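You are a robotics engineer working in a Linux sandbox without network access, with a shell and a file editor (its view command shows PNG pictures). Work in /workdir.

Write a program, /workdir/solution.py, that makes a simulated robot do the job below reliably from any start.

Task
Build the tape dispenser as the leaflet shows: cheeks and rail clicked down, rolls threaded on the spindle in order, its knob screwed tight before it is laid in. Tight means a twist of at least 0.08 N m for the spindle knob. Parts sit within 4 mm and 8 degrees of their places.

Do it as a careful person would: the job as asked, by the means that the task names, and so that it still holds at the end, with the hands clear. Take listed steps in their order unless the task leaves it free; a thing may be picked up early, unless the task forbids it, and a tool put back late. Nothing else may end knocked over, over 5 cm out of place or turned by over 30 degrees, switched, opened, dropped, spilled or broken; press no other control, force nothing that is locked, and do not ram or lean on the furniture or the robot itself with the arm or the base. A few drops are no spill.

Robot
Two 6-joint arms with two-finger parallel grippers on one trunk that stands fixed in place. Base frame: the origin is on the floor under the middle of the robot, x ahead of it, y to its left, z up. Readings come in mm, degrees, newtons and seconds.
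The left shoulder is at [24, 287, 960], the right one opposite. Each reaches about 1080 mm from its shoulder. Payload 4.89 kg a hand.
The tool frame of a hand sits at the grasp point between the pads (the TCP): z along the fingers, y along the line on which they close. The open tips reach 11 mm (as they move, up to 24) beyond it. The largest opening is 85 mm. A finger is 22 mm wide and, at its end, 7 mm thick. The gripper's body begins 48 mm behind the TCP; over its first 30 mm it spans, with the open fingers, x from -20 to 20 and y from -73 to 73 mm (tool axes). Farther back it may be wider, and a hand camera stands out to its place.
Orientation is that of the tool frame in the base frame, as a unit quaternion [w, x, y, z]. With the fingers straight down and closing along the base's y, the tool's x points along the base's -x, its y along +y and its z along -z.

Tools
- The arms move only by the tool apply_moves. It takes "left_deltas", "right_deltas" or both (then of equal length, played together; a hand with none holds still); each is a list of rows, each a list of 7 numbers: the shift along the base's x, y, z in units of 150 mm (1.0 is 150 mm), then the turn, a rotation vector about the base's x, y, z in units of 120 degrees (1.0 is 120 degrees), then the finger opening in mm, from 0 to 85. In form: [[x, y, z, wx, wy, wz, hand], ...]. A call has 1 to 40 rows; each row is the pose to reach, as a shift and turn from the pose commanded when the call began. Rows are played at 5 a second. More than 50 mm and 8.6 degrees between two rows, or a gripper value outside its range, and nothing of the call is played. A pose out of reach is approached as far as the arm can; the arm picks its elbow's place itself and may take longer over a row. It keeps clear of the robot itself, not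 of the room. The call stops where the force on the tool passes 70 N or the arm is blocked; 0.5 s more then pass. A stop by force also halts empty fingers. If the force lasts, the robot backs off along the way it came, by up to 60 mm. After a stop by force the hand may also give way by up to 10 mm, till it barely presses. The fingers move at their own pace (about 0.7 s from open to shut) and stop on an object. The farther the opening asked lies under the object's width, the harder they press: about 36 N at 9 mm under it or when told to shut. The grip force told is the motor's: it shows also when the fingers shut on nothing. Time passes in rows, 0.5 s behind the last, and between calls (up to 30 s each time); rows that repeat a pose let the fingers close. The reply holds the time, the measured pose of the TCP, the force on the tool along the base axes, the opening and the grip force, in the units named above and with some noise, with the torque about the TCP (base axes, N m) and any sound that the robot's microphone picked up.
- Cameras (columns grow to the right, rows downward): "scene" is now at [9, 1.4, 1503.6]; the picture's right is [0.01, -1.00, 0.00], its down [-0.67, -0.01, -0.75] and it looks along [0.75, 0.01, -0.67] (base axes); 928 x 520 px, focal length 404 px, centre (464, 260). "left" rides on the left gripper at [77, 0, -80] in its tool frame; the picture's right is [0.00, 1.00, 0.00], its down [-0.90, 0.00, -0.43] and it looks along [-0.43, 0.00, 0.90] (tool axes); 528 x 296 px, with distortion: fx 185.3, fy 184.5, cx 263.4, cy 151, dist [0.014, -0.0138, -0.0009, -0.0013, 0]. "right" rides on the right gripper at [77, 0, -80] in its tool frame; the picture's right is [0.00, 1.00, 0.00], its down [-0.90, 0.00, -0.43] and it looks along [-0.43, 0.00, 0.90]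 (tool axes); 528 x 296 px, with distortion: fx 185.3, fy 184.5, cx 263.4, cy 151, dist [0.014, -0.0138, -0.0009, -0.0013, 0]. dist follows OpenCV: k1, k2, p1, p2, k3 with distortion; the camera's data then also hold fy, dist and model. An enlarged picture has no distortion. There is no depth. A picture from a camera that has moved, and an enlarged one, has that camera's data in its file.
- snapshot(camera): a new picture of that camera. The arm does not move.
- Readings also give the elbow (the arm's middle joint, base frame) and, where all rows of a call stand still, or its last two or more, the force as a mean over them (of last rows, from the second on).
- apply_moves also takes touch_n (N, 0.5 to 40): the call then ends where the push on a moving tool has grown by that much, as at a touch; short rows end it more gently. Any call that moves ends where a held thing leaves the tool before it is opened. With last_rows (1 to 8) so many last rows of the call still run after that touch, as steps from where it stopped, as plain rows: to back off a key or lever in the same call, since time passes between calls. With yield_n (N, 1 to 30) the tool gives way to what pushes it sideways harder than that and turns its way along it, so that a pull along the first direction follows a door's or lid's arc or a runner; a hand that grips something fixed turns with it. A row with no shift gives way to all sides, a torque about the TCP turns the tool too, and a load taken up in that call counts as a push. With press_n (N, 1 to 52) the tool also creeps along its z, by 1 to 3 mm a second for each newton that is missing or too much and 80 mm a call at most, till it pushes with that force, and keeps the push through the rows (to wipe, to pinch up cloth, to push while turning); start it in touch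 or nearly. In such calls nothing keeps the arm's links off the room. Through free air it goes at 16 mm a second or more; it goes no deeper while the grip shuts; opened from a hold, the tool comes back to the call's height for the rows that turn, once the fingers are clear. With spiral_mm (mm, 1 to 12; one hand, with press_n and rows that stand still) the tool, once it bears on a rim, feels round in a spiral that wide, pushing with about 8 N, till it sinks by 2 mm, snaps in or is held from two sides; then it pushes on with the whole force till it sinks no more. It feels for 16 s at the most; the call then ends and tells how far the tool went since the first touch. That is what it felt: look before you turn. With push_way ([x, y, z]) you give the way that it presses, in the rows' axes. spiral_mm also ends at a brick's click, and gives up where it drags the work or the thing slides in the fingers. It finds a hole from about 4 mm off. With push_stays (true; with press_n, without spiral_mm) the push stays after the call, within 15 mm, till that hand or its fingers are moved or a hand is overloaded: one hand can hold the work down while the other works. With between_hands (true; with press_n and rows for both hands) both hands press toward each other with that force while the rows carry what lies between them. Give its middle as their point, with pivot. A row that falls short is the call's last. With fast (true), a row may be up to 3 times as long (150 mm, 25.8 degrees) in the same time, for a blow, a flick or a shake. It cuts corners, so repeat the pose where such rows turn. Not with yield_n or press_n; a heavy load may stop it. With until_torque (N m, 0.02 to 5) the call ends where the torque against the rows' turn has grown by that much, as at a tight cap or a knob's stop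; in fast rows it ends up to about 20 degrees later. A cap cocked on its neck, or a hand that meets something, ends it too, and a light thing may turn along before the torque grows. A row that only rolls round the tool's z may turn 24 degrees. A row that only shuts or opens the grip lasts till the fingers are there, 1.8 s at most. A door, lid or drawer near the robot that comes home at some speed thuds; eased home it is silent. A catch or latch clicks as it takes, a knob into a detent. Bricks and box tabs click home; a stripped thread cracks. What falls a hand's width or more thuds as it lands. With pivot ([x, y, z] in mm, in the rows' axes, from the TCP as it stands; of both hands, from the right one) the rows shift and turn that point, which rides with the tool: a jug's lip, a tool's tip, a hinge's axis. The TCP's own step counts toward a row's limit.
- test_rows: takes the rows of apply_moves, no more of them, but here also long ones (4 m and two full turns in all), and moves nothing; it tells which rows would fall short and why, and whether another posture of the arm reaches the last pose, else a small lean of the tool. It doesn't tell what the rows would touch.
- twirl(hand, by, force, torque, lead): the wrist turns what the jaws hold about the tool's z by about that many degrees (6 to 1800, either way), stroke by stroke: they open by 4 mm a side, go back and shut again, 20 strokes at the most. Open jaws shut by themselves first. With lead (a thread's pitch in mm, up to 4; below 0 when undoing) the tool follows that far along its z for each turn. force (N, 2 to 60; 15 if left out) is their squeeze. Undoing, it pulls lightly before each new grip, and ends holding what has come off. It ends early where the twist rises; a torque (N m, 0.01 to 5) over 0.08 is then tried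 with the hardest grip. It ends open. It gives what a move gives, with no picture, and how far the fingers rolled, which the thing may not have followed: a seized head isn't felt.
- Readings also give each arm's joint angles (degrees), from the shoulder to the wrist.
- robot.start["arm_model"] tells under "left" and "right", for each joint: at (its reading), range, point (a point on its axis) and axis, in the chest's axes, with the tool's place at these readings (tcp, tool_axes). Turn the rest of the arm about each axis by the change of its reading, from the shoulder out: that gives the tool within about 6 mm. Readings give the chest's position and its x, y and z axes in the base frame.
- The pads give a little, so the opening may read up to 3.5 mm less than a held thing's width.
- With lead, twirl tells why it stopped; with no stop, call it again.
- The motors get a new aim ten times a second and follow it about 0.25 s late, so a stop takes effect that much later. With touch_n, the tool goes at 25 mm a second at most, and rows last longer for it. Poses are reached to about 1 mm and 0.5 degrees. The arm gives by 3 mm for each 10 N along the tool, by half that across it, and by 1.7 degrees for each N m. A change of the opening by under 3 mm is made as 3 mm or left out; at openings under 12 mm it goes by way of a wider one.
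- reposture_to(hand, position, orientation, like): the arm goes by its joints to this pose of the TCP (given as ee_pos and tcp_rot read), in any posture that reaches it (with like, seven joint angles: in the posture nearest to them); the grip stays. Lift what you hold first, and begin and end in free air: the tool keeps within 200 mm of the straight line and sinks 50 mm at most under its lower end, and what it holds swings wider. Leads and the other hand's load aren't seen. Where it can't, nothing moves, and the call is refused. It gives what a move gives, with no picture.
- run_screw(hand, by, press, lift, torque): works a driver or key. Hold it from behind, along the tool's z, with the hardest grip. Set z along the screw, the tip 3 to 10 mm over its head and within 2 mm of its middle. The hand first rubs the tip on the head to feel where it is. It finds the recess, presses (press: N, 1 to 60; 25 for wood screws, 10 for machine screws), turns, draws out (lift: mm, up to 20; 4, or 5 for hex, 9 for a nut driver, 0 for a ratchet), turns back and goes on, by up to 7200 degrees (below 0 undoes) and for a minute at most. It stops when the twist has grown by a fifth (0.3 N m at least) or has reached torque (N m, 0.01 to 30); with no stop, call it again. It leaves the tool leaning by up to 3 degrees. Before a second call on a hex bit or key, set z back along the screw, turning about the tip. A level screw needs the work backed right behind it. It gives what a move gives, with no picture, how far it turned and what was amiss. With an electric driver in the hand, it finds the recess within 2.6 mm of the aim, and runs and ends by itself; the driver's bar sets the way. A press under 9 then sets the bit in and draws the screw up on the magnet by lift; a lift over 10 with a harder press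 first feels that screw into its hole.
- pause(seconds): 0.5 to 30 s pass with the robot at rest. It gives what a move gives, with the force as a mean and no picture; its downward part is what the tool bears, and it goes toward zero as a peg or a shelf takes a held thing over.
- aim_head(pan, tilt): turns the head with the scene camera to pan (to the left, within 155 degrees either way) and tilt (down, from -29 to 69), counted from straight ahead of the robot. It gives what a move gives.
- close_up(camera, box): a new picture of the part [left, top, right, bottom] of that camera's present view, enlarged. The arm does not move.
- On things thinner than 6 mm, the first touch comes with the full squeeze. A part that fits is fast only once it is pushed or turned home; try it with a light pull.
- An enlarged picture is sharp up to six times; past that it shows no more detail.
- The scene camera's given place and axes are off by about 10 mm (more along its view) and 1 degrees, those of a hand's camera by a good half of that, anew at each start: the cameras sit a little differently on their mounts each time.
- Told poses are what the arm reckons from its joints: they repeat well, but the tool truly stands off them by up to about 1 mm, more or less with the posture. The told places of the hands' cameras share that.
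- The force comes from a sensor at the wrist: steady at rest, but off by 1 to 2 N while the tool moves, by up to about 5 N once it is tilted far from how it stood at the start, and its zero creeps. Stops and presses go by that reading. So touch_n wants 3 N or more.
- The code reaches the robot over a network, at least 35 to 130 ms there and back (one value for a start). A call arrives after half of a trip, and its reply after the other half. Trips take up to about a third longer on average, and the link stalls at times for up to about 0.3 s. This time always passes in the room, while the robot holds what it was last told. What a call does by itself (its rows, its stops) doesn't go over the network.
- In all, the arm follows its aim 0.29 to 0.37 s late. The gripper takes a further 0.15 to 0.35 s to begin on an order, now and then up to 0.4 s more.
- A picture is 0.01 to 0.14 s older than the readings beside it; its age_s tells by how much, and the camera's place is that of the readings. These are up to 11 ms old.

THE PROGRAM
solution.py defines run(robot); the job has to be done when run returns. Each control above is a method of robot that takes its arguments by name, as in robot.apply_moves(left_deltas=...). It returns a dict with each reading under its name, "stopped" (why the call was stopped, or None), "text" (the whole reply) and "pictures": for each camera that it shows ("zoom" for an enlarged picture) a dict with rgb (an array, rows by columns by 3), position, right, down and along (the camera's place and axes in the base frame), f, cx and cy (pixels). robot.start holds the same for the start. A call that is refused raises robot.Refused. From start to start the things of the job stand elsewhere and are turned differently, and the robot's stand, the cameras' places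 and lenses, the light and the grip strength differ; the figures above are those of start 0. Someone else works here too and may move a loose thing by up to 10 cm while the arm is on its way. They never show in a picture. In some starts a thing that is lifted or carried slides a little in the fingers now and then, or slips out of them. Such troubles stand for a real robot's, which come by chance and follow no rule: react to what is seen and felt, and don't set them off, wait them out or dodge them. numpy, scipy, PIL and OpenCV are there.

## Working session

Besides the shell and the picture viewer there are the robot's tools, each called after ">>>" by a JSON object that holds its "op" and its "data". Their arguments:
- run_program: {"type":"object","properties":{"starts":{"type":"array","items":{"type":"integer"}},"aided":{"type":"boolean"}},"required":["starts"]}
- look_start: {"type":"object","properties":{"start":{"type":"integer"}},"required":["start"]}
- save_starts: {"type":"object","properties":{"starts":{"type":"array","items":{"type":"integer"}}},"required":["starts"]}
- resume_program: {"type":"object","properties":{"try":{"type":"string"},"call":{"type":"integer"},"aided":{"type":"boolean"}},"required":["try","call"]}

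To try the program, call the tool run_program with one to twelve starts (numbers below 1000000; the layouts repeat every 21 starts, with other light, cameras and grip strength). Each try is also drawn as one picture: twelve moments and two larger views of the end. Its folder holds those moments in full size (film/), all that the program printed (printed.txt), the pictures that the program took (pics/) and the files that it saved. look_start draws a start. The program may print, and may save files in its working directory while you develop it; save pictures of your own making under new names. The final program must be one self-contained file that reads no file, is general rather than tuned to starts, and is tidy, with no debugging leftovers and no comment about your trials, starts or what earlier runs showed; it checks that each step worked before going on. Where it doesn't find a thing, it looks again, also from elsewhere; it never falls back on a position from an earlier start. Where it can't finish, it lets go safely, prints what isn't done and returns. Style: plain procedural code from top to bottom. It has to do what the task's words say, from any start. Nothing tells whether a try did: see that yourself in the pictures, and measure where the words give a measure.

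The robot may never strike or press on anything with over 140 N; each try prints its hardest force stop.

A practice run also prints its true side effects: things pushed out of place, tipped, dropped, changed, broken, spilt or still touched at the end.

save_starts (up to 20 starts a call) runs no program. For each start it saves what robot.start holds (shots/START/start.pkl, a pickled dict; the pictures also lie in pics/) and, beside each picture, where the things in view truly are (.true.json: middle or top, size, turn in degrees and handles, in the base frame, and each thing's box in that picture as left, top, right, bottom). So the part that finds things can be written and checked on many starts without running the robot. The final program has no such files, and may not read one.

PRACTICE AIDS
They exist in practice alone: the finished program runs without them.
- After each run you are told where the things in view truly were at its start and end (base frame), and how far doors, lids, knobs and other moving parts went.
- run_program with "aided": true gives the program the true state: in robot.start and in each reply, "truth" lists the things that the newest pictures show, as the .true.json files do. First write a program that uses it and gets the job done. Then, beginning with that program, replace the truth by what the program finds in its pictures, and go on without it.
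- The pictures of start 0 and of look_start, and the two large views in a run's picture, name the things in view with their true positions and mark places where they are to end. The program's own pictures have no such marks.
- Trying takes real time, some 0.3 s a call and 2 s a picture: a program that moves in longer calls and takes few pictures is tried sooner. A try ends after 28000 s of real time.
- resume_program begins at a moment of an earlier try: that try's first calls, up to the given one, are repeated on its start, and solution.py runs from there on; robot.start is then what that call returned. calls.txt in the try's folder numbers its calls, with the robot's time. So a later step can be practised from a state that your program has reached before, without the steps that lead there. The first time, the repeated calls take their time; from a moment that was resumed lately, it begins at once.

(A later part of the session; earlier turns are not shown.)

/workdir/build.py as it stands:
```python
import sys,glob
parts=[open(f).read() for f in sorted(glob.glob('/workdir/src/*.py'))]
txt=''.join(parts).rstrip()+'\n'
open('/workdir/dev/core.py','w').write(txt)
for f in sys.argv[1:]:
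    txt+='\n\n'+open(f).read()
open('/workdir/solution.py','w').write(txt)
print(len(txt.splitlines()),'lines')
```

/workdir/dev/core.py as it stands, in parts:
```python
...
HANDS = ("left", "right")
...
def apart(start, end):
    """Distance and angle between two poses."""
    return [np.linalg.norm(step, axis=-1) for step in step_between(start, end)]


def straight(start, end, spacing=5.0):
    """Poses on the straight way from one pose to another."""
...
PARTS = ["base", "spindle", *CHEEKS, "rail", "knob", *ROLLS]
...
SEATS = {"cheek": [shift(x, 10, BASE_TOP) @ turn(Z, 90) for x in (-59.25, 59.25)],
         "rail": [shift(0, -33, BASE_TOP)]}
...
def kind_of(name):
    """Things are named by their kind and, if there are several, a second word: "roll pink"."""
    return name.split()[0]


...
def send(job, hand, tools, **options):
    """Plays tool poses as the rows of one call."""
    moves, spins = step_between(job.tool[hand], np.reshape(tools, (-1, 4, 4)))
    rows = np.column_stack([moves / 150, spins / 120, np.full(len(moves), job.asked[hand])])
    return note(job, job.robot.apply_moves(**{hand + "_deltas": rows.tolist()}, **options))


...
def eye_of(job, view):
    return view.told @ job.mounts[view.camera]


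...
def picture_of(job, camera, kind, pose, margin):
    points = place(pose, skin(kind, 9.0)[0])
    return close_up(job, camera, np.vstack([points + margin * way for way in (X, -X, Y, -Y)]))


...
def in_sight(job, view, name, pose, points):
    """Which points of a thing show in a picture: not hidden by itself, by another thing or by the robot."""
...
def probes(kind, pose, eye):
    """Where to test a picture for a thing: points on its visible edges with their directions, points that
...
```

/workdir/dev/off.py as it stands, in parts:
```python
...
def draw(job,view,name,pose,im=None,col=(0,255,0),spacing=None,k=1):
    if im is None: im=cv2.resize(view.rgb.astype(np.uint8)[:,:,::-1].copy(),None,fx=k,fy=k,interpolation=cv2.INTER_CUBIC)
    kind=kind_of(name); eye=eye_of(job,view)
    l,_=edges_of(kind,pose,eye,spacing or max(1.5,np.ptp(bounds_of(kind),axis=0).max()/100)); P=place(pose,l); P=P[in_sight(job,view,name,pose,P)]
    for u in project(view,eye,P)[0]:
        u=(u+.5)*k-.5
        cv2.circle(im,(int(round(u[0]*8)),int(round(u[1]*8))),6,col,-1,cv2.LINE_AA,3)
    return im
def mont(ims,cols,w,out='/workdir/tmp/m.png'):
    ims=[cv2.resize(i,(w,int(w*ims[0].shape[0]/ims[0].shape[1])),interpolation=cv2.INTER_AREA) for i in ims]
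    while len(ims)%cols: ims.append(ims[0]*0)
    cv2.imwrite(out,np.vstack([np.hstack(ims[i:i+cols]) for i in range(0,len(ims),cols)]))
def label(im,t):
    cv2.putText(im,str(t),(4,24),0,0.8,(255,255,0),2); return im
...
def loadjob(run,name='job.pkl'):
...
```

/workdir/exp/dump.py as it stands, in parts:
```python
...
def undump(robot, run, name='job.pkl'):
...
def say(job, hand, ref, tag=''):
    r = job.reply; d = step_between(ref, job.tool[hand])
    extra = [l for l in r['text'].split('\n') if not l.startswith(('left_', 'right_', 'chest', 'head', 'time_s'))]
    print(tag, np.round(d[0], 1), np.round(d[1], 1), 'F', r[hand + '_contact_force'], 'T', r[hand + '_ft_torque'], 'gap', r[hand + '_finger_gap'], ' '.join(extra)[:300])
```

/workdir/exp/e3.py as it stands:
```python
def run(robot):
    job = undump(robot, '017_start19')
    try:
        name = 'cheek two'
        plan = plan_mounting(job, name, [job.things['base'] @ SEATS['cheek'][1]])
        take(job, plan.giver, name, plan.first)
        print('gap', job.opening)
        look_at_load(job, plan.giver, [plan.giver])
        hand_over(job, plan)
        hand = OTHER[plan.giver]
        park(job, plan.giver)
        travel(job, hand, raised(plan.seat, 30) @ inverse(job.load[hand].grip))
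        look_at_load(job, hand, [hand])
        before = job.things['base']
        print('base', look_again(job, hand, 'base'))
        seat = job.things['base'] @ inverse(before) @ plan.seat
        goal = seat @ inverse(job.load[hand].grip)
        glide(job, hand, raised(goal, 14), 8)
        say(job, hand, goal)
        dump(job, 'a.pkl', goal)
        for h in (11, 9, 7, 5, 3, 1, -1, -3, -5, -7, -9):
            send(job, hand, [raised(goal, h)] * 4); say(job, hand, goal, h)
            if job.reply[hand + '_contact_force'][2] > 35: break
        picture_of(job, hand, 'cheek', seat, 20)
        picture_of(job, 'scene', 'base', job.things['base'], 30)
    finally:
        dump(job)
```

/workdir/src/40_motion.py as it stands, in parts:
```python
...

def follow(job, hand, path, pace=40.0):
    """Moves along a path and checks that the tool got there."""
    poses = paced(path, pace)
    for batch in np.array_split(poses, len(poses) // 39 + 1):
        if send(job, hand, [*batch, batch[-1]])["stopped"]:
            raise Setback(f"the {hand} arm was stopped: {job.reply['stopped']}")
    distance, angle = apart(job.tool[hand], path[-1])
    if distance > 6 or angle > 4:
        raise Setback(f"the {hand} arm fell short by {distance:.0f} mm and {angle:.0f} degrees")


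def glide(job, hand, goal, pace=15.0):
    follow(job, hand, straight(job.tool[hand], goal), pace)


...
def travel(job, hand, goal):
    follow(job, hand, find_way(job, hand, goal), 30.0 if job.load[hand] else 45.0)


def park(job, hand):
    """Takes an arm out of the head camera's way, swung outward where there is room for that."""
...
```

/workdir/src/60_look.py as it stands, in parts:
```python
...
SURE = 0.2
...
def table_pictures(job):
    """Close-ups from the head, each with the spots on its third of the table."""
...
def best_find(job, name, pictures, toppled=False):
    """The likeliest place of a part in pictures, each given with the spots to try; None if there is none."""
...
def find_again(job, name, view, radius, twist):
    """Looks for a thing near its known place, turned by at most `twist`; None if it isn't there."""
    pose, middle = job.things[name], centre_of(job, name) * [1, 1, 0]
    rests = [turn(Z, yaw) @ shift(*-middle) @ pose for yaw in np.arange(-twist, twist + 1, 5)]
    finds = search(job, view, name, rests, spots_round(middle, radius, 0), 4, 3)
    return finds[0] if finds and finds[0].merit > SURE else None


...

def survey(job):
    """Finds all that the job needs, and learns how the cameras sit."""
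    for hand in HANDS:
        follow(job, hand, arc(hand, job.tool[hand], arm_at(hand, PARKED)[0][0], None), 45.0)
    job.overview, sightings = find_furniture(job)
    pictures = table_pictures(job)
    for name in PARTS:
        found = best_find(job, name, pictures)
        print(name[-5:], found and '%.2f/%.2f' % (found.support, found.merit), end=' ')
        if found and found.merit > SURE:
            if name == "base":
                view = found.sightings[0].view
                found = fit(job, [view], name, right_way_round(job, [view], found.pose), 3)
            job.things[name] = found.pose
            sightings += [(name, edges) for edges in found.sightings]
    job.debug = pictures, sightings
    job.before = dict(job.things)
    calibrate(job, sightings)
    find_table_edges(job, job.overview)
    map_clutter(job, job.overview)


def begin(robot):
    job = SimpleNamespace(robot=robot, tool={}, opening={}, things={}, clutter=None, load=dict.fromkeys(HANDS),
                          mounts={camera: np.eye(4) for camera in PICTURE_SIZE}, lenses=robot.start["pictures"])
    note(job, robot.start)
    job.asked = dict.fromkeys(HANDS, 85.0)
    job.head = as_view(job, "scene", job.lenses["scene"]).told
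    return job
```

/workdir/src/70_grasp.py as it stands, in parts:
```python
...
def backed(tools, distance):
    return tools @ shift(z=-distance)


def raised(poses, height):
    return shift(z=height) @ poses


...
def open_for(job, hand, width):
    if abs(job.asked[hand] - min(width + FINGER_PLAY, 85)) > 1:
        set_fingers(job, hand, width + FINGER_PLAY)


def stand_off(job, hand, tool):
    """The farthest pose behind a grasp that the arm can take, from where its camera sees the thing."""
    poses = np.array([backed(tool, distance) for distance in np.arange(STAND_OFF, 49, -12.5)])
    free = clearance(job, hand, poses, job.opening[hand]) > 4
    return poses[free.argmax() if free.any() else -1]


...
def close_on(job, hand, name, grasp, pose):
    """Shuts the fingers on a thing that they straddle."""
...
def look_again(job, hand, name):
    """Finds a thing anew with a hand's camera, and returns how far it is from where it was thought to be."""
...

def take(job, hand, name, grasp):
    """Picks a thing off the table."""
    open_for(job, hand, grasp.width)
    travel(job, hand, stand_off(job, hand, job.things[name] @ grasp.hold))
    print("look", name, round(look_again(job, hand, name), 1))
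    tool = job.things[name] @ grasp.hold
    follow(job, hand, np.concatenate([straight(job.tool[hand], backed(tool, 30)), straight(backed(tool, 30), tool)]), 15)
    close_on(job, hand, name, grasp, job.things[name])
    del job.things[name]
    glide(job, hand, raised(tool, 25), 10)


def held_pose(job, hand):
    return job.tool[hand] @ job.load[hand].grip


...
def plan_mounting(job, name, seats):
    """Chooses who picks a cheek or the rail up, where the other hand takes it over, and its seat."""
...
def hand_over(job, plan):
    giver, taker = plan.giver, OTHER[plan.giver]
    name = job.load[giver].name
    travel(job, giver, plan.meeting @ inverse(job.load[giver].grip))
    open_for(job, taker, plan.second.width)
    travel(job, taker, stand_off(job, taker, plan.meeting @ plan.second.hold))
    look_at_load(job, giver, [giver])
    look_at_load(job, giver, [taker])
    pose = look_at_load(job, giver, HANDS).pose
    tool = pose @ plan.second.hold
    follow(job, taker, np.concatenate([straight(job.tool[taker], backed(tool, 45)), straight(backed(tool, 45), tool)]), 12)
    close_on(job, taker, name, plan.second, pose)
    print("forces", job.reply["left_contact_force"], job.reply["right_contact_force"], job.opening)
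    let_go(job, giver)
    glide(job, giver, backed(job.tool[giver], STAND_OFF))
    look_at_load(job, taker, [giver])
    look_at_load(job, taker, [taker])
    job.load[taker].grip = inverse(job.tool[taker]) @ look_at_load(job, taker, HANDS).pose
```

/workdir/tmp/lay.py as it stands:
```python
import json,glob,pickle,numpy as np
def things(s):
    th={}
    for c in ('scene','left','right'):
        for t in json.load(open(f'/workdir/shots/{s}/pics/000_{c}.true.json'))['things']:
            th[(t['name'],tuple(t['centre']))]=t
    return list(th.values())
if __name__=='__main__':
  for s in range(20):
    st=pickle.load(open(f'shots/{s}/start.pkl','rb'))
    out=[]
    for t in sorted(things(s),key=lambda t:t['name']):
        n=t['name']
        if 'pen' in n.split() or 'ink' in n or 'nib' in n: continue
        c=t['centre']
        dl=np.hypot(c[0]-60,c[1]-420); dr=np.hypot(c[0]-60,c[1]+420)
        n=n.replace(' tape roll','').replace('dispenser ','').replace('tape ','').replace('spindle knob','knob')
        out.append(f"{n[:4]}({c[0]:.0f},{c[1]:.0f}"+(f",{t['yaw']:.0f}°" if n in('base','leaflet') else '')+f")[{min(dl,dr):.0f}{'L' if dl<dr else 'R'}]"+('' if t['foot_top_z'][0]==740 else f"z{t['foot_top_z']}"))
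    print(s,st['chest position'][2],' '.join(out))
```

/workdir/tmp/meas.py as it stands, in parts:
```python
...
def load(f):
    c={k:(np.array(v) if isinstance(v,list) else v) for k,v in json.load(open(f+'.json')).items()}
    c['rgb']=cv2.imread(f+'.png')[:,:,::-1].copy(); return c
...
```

```bash
cd /workdir && python - <<'E'
p='src/70_grasp.py'; s=open(p).read()
a=s.index("def take(job"); b=s.index("def held_pose")
s=s[:a]+'''def move_in(job, hand, tool):
    """Brings open fingers to a grasp along their own direction, and stops at a touch."""
    entry = backed(tool, min(45, apart(job.tool[hand], tool)[0]))
    follow(job, hand, np.concatenate([straight(job.tool[hand], entry), straight(entry, tool)]), 8, touch_n=7)


def take(job, hand, name, grasp):
    """Picks a thing off the table."""
    open_for(job, hand, grasp.width)
    travel(job, hand, stand_off(job, hand, job.things[name] @ grasp.hold))
    print("look", name, round(look_again(job, hand, name), 1))
    move_in(job, hand, job.things[name] @ grasp.hold)
    moved = look_again(job, hand, name)
    print("look", name, round(moved, 1))
    if moved > 2:
        move_in(job, hand, job.things[name] @ grasp.hold)
    close_on(job, hand, name, grasp, job.things[name])
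    del job.things[name]
    glide(job, hand, raised(job.tool[hand], 25), 10)


'''+s[b:]
s=s.replace("""    tool = pose @ plan.second.hold
    follow(job, taker, np.concatenate([straight(job.tool[taker], backed(tool, 45)), straight(backed(tool, 45), tool)]), 12)
""","""    move_in(job, taker, pose @ plan.second.hold)
""")
open(p,'w').write(s)
p='src/40_motion.py'; s=open(p).read()
s=s.replace("def follow(job, hand, path, pace=40.0):","def follow(job, hand, path, pace=40.0, **options):").replace("[*batch, batch[-1]])[","[*batch, batch[-1]], **options)[")
open(p,'w').write(s)
p='src/60_look.py'; s=open(p).read()
a=s.index("def survey")
s=s[:a]+'''def share_in_sight(job, view, name):
    """How much of the side that a thing turns to the camera is not hidden."""
    edges = probes(kind_of(name), job.things[name], eye_of(job, view))[0]
    return in_sight(job, view, name, job.things[name], edges).mean()


def take_stock(job):
    """Checks from the head that the loose parts lie where they were, and looks for those that don't."""
    for hand in HANDS:
        park(job, hand)
    pictures = table_pictures(job)
    for name in [name for name in job.loose if name in job.things]:
        view = max([view for view, _ in pictures], key=lambda view: share_in_sight(job, view, name))
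        found = find_again(job, name, view, 4, 0)
        if share_in_sight(job, view, name) > 0.7 and (found is None or apart(found.pose, job.things[name])[0] > 8):
            print("gone", name)
            del job.things[name]
    for name, toppled in product(job.loose, (False, True)):
        found = best_find(job, name, pictures, toppled) if name not in job.things else None
        if found and found.merit > SURE:
            print("found", name, toppled, np.round(found.pose[:3, 3]), round(found.merit, 2))
            job.things[name] = found.pose


'''+s[a:]
s=s.replace('''load=dict.fromkeys(HANDS),
''','''load=dict.fromkeys(HANDS), loose=list(PARTS), log=[],
''')
open(p,'w').write(s)
p='exp/e3.py'; s=open(p).read()
s=s.replace("""        plan = plan_mounting(job, name, [job.things['base'] @ SEATS['cheek'][1]])
        take(job, plan.giver, name, plan.first)
""","""        job.loose = list(PARTS)
        for i in range(2):
            plan = plan_mounting(job, name, [job.things['base'] @ SEATS['cheek'][1]])
            try:
                take(job, plan.giver, name, plan.first); break
            except Setback as e:
                print(e); take_stock(job)
""")
open(p,'w').write(s)
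E
python build.py exp/dump.py exp/e3.py
```

```text
1423 lines
```

>>> {"op": "resume_program", "data": {"try": "017_start19", "call": 27}}

```text
start 19: the program ran to its end; ended at 200 s after 45 calls; force stops 0; side effects: washi cheek is still touched; picture: runs/019_start19/film.png
truly, at the start (base frame, mm): dispenser base middle [767.0, 10.0, 755.0], turned 36.0 degrees; tape spindle middle [628.0, -70.0, 809.0], turned 3.0 degrees; pink tape roll middle [524.0, -115.0, 747.0], turned -48.0 degrees; orange tape roll middle [404.0, -76.0, 747.0], turned -125.0 degrees; yellow tape roll middle [567.0, -225.0, 747.0], turned -136.0 degrees; green tape roll middle [482.0, -19.0, 747.0], turned -139.0 degrees; teal tape roll middle [597.0, 116.0, 747.0], turned -45.0 degrees; purple tape roll middle [622.0, -167.0, 747.0], turned -95.0 degrees; dispenser cheek middle [590.0, 14.0, 747.0], turned -172.0 degrees; dispenser cheek middle [669.0, 193.0, 747.0], turned 142.0 degrees; tape rail middle [678.0, 88.0, 747.0], turned 66.0 degrees; spindle knob middle [560.0, -30.0, 756.0], turned 54.0 degrees; red pen barrel middle [852.0, 279.0, 805.0], turned 135.0 degrees; green ink cartridge middle [817.0, 315.0, 775.0], turned 135.0 degrees; blue pen barrel middle [887.0, 315.0, 805.0], turned 135.0 degrees; red ink cartridge middle [852.0, 350.0, 775.0], turned 135.0 degrees
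truly, at the end (base frame, mm): dispenser base middle [767.0, 10.0, 755.0], turned 36.0 degrees; tape spindle middle [628.0, -70.0, 809.0], turned 3.0 degrees; pink tape roll middle [524.0, -115.0, 747.0], turned -48.0 degrees; orange tape roll middle [404.0, -76.0, 747.0], turned -125.0 degrees; yellow tape roll middle [567.0, -225.0, 747.0], turned -136.0 degrees; green tape roll middle [482.0, -19.0, 747.0], turned -139.0 degrees; teal tape roll middle [597.0, 116.0, 747.0], turned -45.0 degrees; purple tape roll middle [622.0, -167.0, 747.0], turned -95.0 degrees; dispenser cheek middle [590.0, 14.0, 747.0], turned -172.0 degrees; dispenser cheek middle [808.0, 55.0, 797.0], turned -144.0 degrees; tape rail middle [678.0, 88.0, 747.0], turned 66.0 degrees; spindle knob middle [560.0, -30.0, 756.0], turned 54.0 degrees; red pen barrel middle [852.0, 279.0, 805.0], turned 135.0 degrees; leaflet middle [844.0, -194.0, 873.0], turned -135.0 degrees; green ink cartridge middle [817.0, 315.0, 775.0], turned 135.0 degrees; blue pen barrel middle [887.0, 315.0, 805.0], turned 135.0 degrees
look cheek two 0.4
the cheek two is not where it was
gone cheek two
found cheek two False [743. 170. 746.] 0.48
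look cheek two 1.6
look cheek two 0.6
gap {'left': 54.0, 'right': 85.0}
in hand cheek two ['left'] 0.59 [[1.4, 0.0, -2.5], [-0.0, 0.9, -0.0]]
in hand cheek two ['left'] 0.58 [[0.2, 0.0, -1.3], [-0.0, -0.4, 0.0]]
in hand cheek two ['right'] 0.61 [[0.4, 0.0, -1.1], [-0.0, 0.4, -0.0]]
in hand cheek two ('left', 'right') 0.59 [[0.2, -0.0, -1.1], [0.0, 0.3, 0.0]]
forces [-6.9, -2.4, -0.7] [-0.2, -0.5, 0.1] {'left': 54.0, 'right': 14.0}
in hand cheek two ['left'] 0.65 [[0.5, 0.0, 0.1], [0.0, -0.8, -0.0]]
in hand cheek two ['right'] 0.45 [[2.6, 0.0, -1.9], [0.0, 0.7, -0.0]]
in hand cheek two ('left', 'right') 0.52 [[0.3, 0.0, 0.0], [0.0, -0.4, 0.0]]
in hand cheek two ['right'] 0.6 [[-2.0, -0.0, 0.2], [0.0, -0.0, 0.0]]
base 1.560040666362364
 [ 0.6  0.6 14.1] [ 0.1 -0.2  0.1] F [-0.2, 0.2, -0.1] T [-0.01, -0.04, 0.0] gap 14.0 right joints allow a turn about the tool's z of: [270.0, -70.0]
11 [-0.4 -0.5 12. ] [-0.1  0.1  0.1] F [-0.4, 0.9, 3.0] T [-0.13, -0.15, 0.01] gap 14.0 right joints allow a turn about the tool's z of: [270.0, -70.0]
9 [-0.5 -0.4 11.9] [-0.1 -0.  -0.1] F [-1.7, -0.7, 7.7] T [-0.14, -0.06, -0.02] gap 14.0 right joints allow a turn about the tool's z of: [270.0, -70.0]
7 [-0.2 -0.1 11.8] [-0.3 -0.  -0.2] F [-6.0, -3.2, 17.1] T [-0.34, 0.02, -0.08] gap 14.0 right joints allow a turn about the tool's z of: [270.0, -70.0]
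5 [-0.2 -0.2 11.7] [ 0.2 -0.   0.1] F [-9.1, -5.5, 27.5] T [-0.37, 0.16, -0.11] gap 14.0 right joints allow a turn about the tool's z of: [270.0, -70.0]
3 [1.2 0.9 3.9] [ 0.1 -0.4  0.1] F [-6.0, -3.6, 28.7] T [-0.2, 0.19, -0.01] gap 14.0 right joints allow a turn about the tool's z of: [270.0, -70.0]
1 [1.2 0.8 3.5] [ 0.3 -0.3  0.1] F [-2.2, -0.4, 31.2] T [-0.16, 0.0, -0.01] gap 14.0 right joints allow a turn about the tool's z of: [270.0, -70.0]
-1 [1.4 0.6 2.2] [ 0.4 -0.1  0.1] F [-0.2, 1.6, 36.3] T [-0.02, 0.04, 0.02] gap 14.0 right joints allow a turn about the tool's z of: [270.0, -70.0]
```

```bash
cd /workdir && cat > tmp/v1.py <<'E'
import sys; sys.path.insert(0,'/workdir/dev')
from off import *
job=loadjob(sys.argv[1]); ims=[]
job.load={h:None for h in HANDS}
for name,views,p0,p1 in job.log:
    if len(views)==1:
        for v in views: ims.append(label(draw(job,v,name,p1,spacing=3),v.camera))
fs=sorted(glob.glob(f'/workdir/runs/{sys.argv[1]}/pics/*.png'))[-3:]
ims+=[cv2.imread(f) for f in fs]
mont(ims,3,528)
E
python tmp/v1.py 019_start19; cat runs/019_start19/calls.txt | tail -14
```

```text
59 182.8 s apply_moves
60 187.0 s apply_moves
61 187.1 s close_up
62 187.2 s close_up
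63 189.3 s apply_moves
64 190.8 s apply_moves
65 192.2 s apply_moves
66 193.7 s apply_moves
67 195.2 s apply_moves
68 196.7 s apply_moves
69 198.1 s apply_moves
70 199.6 s apply_moves
71 199.7 s close_up
72 199.8 s close_up
```

View /workdir/tmp/m.png

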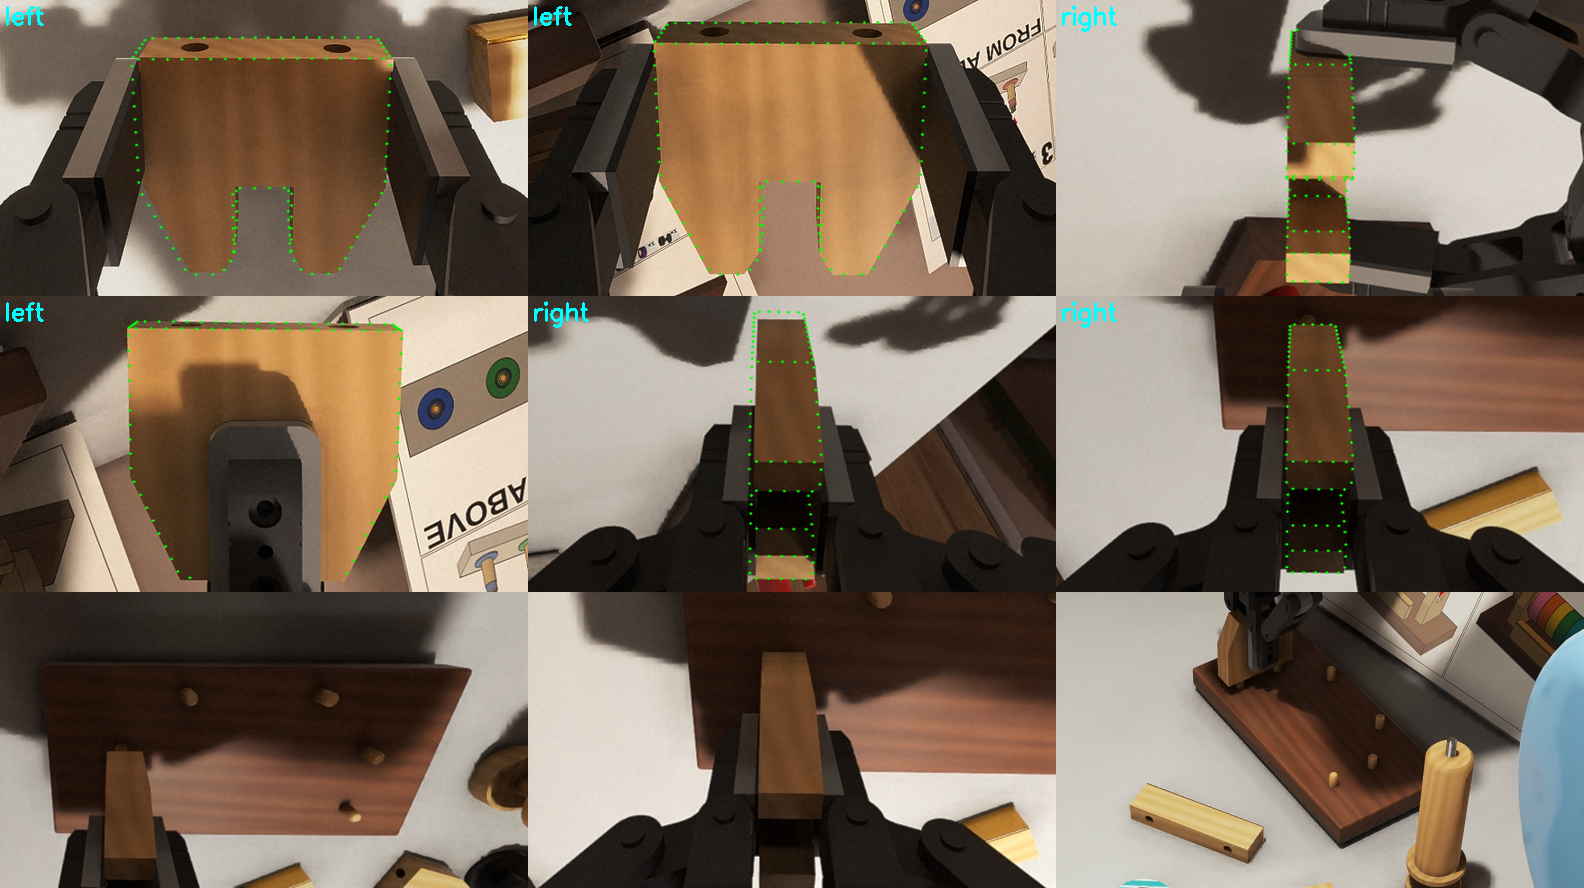

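```bash
cd /workdir && sed -i "s/'head', 'time_s'))\]/'head', 'time_s', 'right joints allow', 'left joints allow'))]/" exp/dump.py && cat > exp/e4.py <<'E'
def run(robot):
    goal = pickle.load(open('/workdir/runs/019_start19/a.pkl', 'rb')).extra
    job = undump(robot, '019_start19', 'a.pkl'); hand = 'right'
    say(job, hand, goal, 'start')
    send(job, hand, [raised(goal, h) for h in np.arange(13, -1, -1)], touch_n=4); say(job, hand, goal, 'touch')
    send(job, hand, [job.tool[hand]] * 5, press_n=20, spiral_mm=4, push_way=[0, 0, -1]); say(job, hand, goal, 'spiral')
    print(job.reply['text'])
    picture_of(job, 'scene', 'base', job.things['base'], 30)
    send(job, hand, [job.tool[hand]] * 10, press_n=27, push_way=[0, 0, -1]); say(job, hand, goal, 'press')
    picture_of(job, 'scene', 'base', job.things['base'], 30)
    send(job, hand, [job.tool[hand]] * 3); say(job, hand, goal, 'hold')
E
python build.py exp/dump.py exp/e4.py
```

```text
1402 lines
```

>>> {"op": "resume_program", "data": {"try": "019_start19", "call": 63}}

```text
start 19: the program ran to its end; ended at 200 s after 6 calls; force stops 0; side effects: washi cheek is still touched; picture: runs/020_start19/film.png
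truly, at the start (base frame, mm): dispenser base middle [767.0, 10.0, 755.0], turned 36.0 degrees; tape spindle middle [628.0, -70.0, 809.0], turned 3.0 degrees; pink tape roll middle [524.0, -115.0, 747.0], turned -48.0 degrees; orange tape roll middle [404.0, -76.0, 747.0], turned -125.0 degrees; yellow tape roll middle [567.0, -225.0, 747.0], turned -136.0 degrees; green tape roll middle [482.0, -19.0, 747.0], turned -139.0 degrees; teal tape roll middle [597.0, 116.0, 747.0], turned -45.0 degrees; purple tape roll middle [622.0, -167.0, 747.0], turned -95.0 degrees; dispenser cheek middle [590.0, 14.0, 747.0], turned -172.0 degrees; dispenser cheek middle [669.0, 193.0, 747.0], turned 142.0 degrees; tape rail middle [678.0, 88.0, 747.0], turned 66.0 degrees; spindle knob middle [560.0, -30.0, 756.0], turned 54.0 degrees; red pen barrel middle [852.0, 279.0, 805.0], turned 135.0 degrees; green ink cartridge middle [817.0, 315.0, 775.0], turned 135.0 degrees; blue pen barrel middle [887.0, 315.0, 805.0], turned 135.0 degrees; red ink cartridge middle [852.0, 350.0, 775.0], turned 135.0 degrees
truly, at the end (base frame, mm): dispenser base middle [766.0, 10.0, 755.0], turned 36.0 degrees; tape spindle middle [628.0, -70.0, 809.0], turned 3.0 degrees; pink tape roll middle [524.0, -115.0, 747.0], turned -48.0 degrees; orange tape roll middle [404.0, -76.0, 747.0], turned -125.0 degrees; yellow tape roll middle [567.0, -225.0, 747.0], turned -136.0 degrees; green tape roll middle [482.0, -19.0, 747.0], turned -139.0 degrees; teal tape roll middle [597.0, 116.0, 747.0], turned -45.0 degrees; purple tape roll middle [622.0, -167.0, 747.0], turned -95.0 degrees; dispenser cheek middle [590.0, 14.0, 747.0], turned -172.0 degrees; dispenser cheek middle [808.0, 52.0,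 787.0], turned -144.0 degrees; tape rail middle [678.0, 88.0, 747.0], turned 66.0 degrees; spindle knob middle [560.0, -30.0, 756.0], turned 54.0 degrees; red pen barrel middle [852.0, 279.0, 805.0], turned 135.0 degrees; leaflet middle [844.0, -194.0, 873.0], turned -135.0 degrees; green ink cartridge middle [817.0, 315.0, 775.0], turned 135.0 degrees; blue pen barrel middle [887.0, 315.0, 805.0], turned 135.0 degrees
start [ 0.5  0.5 14.1] [ 0.1 -0.2  0.1] F [-0.2, 0.2, -0.1] T [-0.01, -0.04, 0.0] gap 14.0 
touch [-0.3 -0.6 12.3] [-0.1  0.2  0.1] F [-0.3, 0.3, 0.7] T [-0.06, -0.06, 0.0] gap 14.0 stopped in row 6 (right hand): the force on the tool changed by as much as was asked; the commanded pose now lies on the row's line, as far along as the tool got
spiral [ 0.9 -1.5  2.1] [-0.3 -0.2  0.6] F [0.1, 0.1, 1.7] T [-0.01, -0.1, 0.0] gap 14.0 the right tool went since the first touch: [1.4, -1.1, -10.1] heard: snap stopped in row 5 (right hand): it sank and bears again, or is held from two sides; the commanded pose is now the measured one
time_s: 195.7
left_ee_pos: [407.6, 333.8, 1112.3]
left_tcp_rot: [0.002, 0.001, 1.0, -0.002]
left_contact_force: [-0.8, 0.4, 0.2]
left_mean force: [-0.72, 0.25, -0.42]
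left_ft_torque: [-0.03, -0.09, 0.0]
left_finger_gap: 72.4
left_finger_force: 0.2
left_joint angles: [-8.2, -22.2, 0.0, 112.1, 90.0, 89.8, -8.3]
left_elbow: [-98.1, 390.1, 1353.0]
right_ee_pos: [808.0, 52.7, 804.3]
right_tcp_rot: [0.004, 0.892, -0.452, 0.007]
right_contact_force: [0.1, 0.1, 1.7]
right_mean force: [-0.97, 0.31, 7.93]
right_ft_torque: [-0.01, -0.1, 0.0]
right_finger_gap: 14.0
right_finger_force: 44.0
right_joint angles: [23.8, 66.9, 0.0, 35.0, 102.1, 90.9, -102.4]
right_elbow: [414.7, -256.0, 1127.0]
right joints allow a turn about the tool's z of: [270.0, -70.0]
the right tool went since the first touch: [1.4, -1.1, -10.1]
chest position: [-0.2, -0.0, 960.1]
chest axes: [[1.0, 0.0, 0.0001], [0.0, 1.0, 0.0], [-0.0001, 0.0, 1.0]]
head pan, tilt: [3.4, 52.0]
heard: snap
stopped in row 5 (right hand): it sank and bears again, or is held from two sides; the commanded pose is now the measured one
press [ 0.9 -1.4  2. ] [-0.3 -0.3  0.6] F [-6.6, -3.4, 26.9] T [-0.15, 0.12, 0.01] gap 14.0 
hold [ 0.9 -1.4  2. ] [-0.3 -0.3  0.6] F [-6.5, -3.4, 26.6] T [-0.15, 0.1, 0.01] gap 14.0
```

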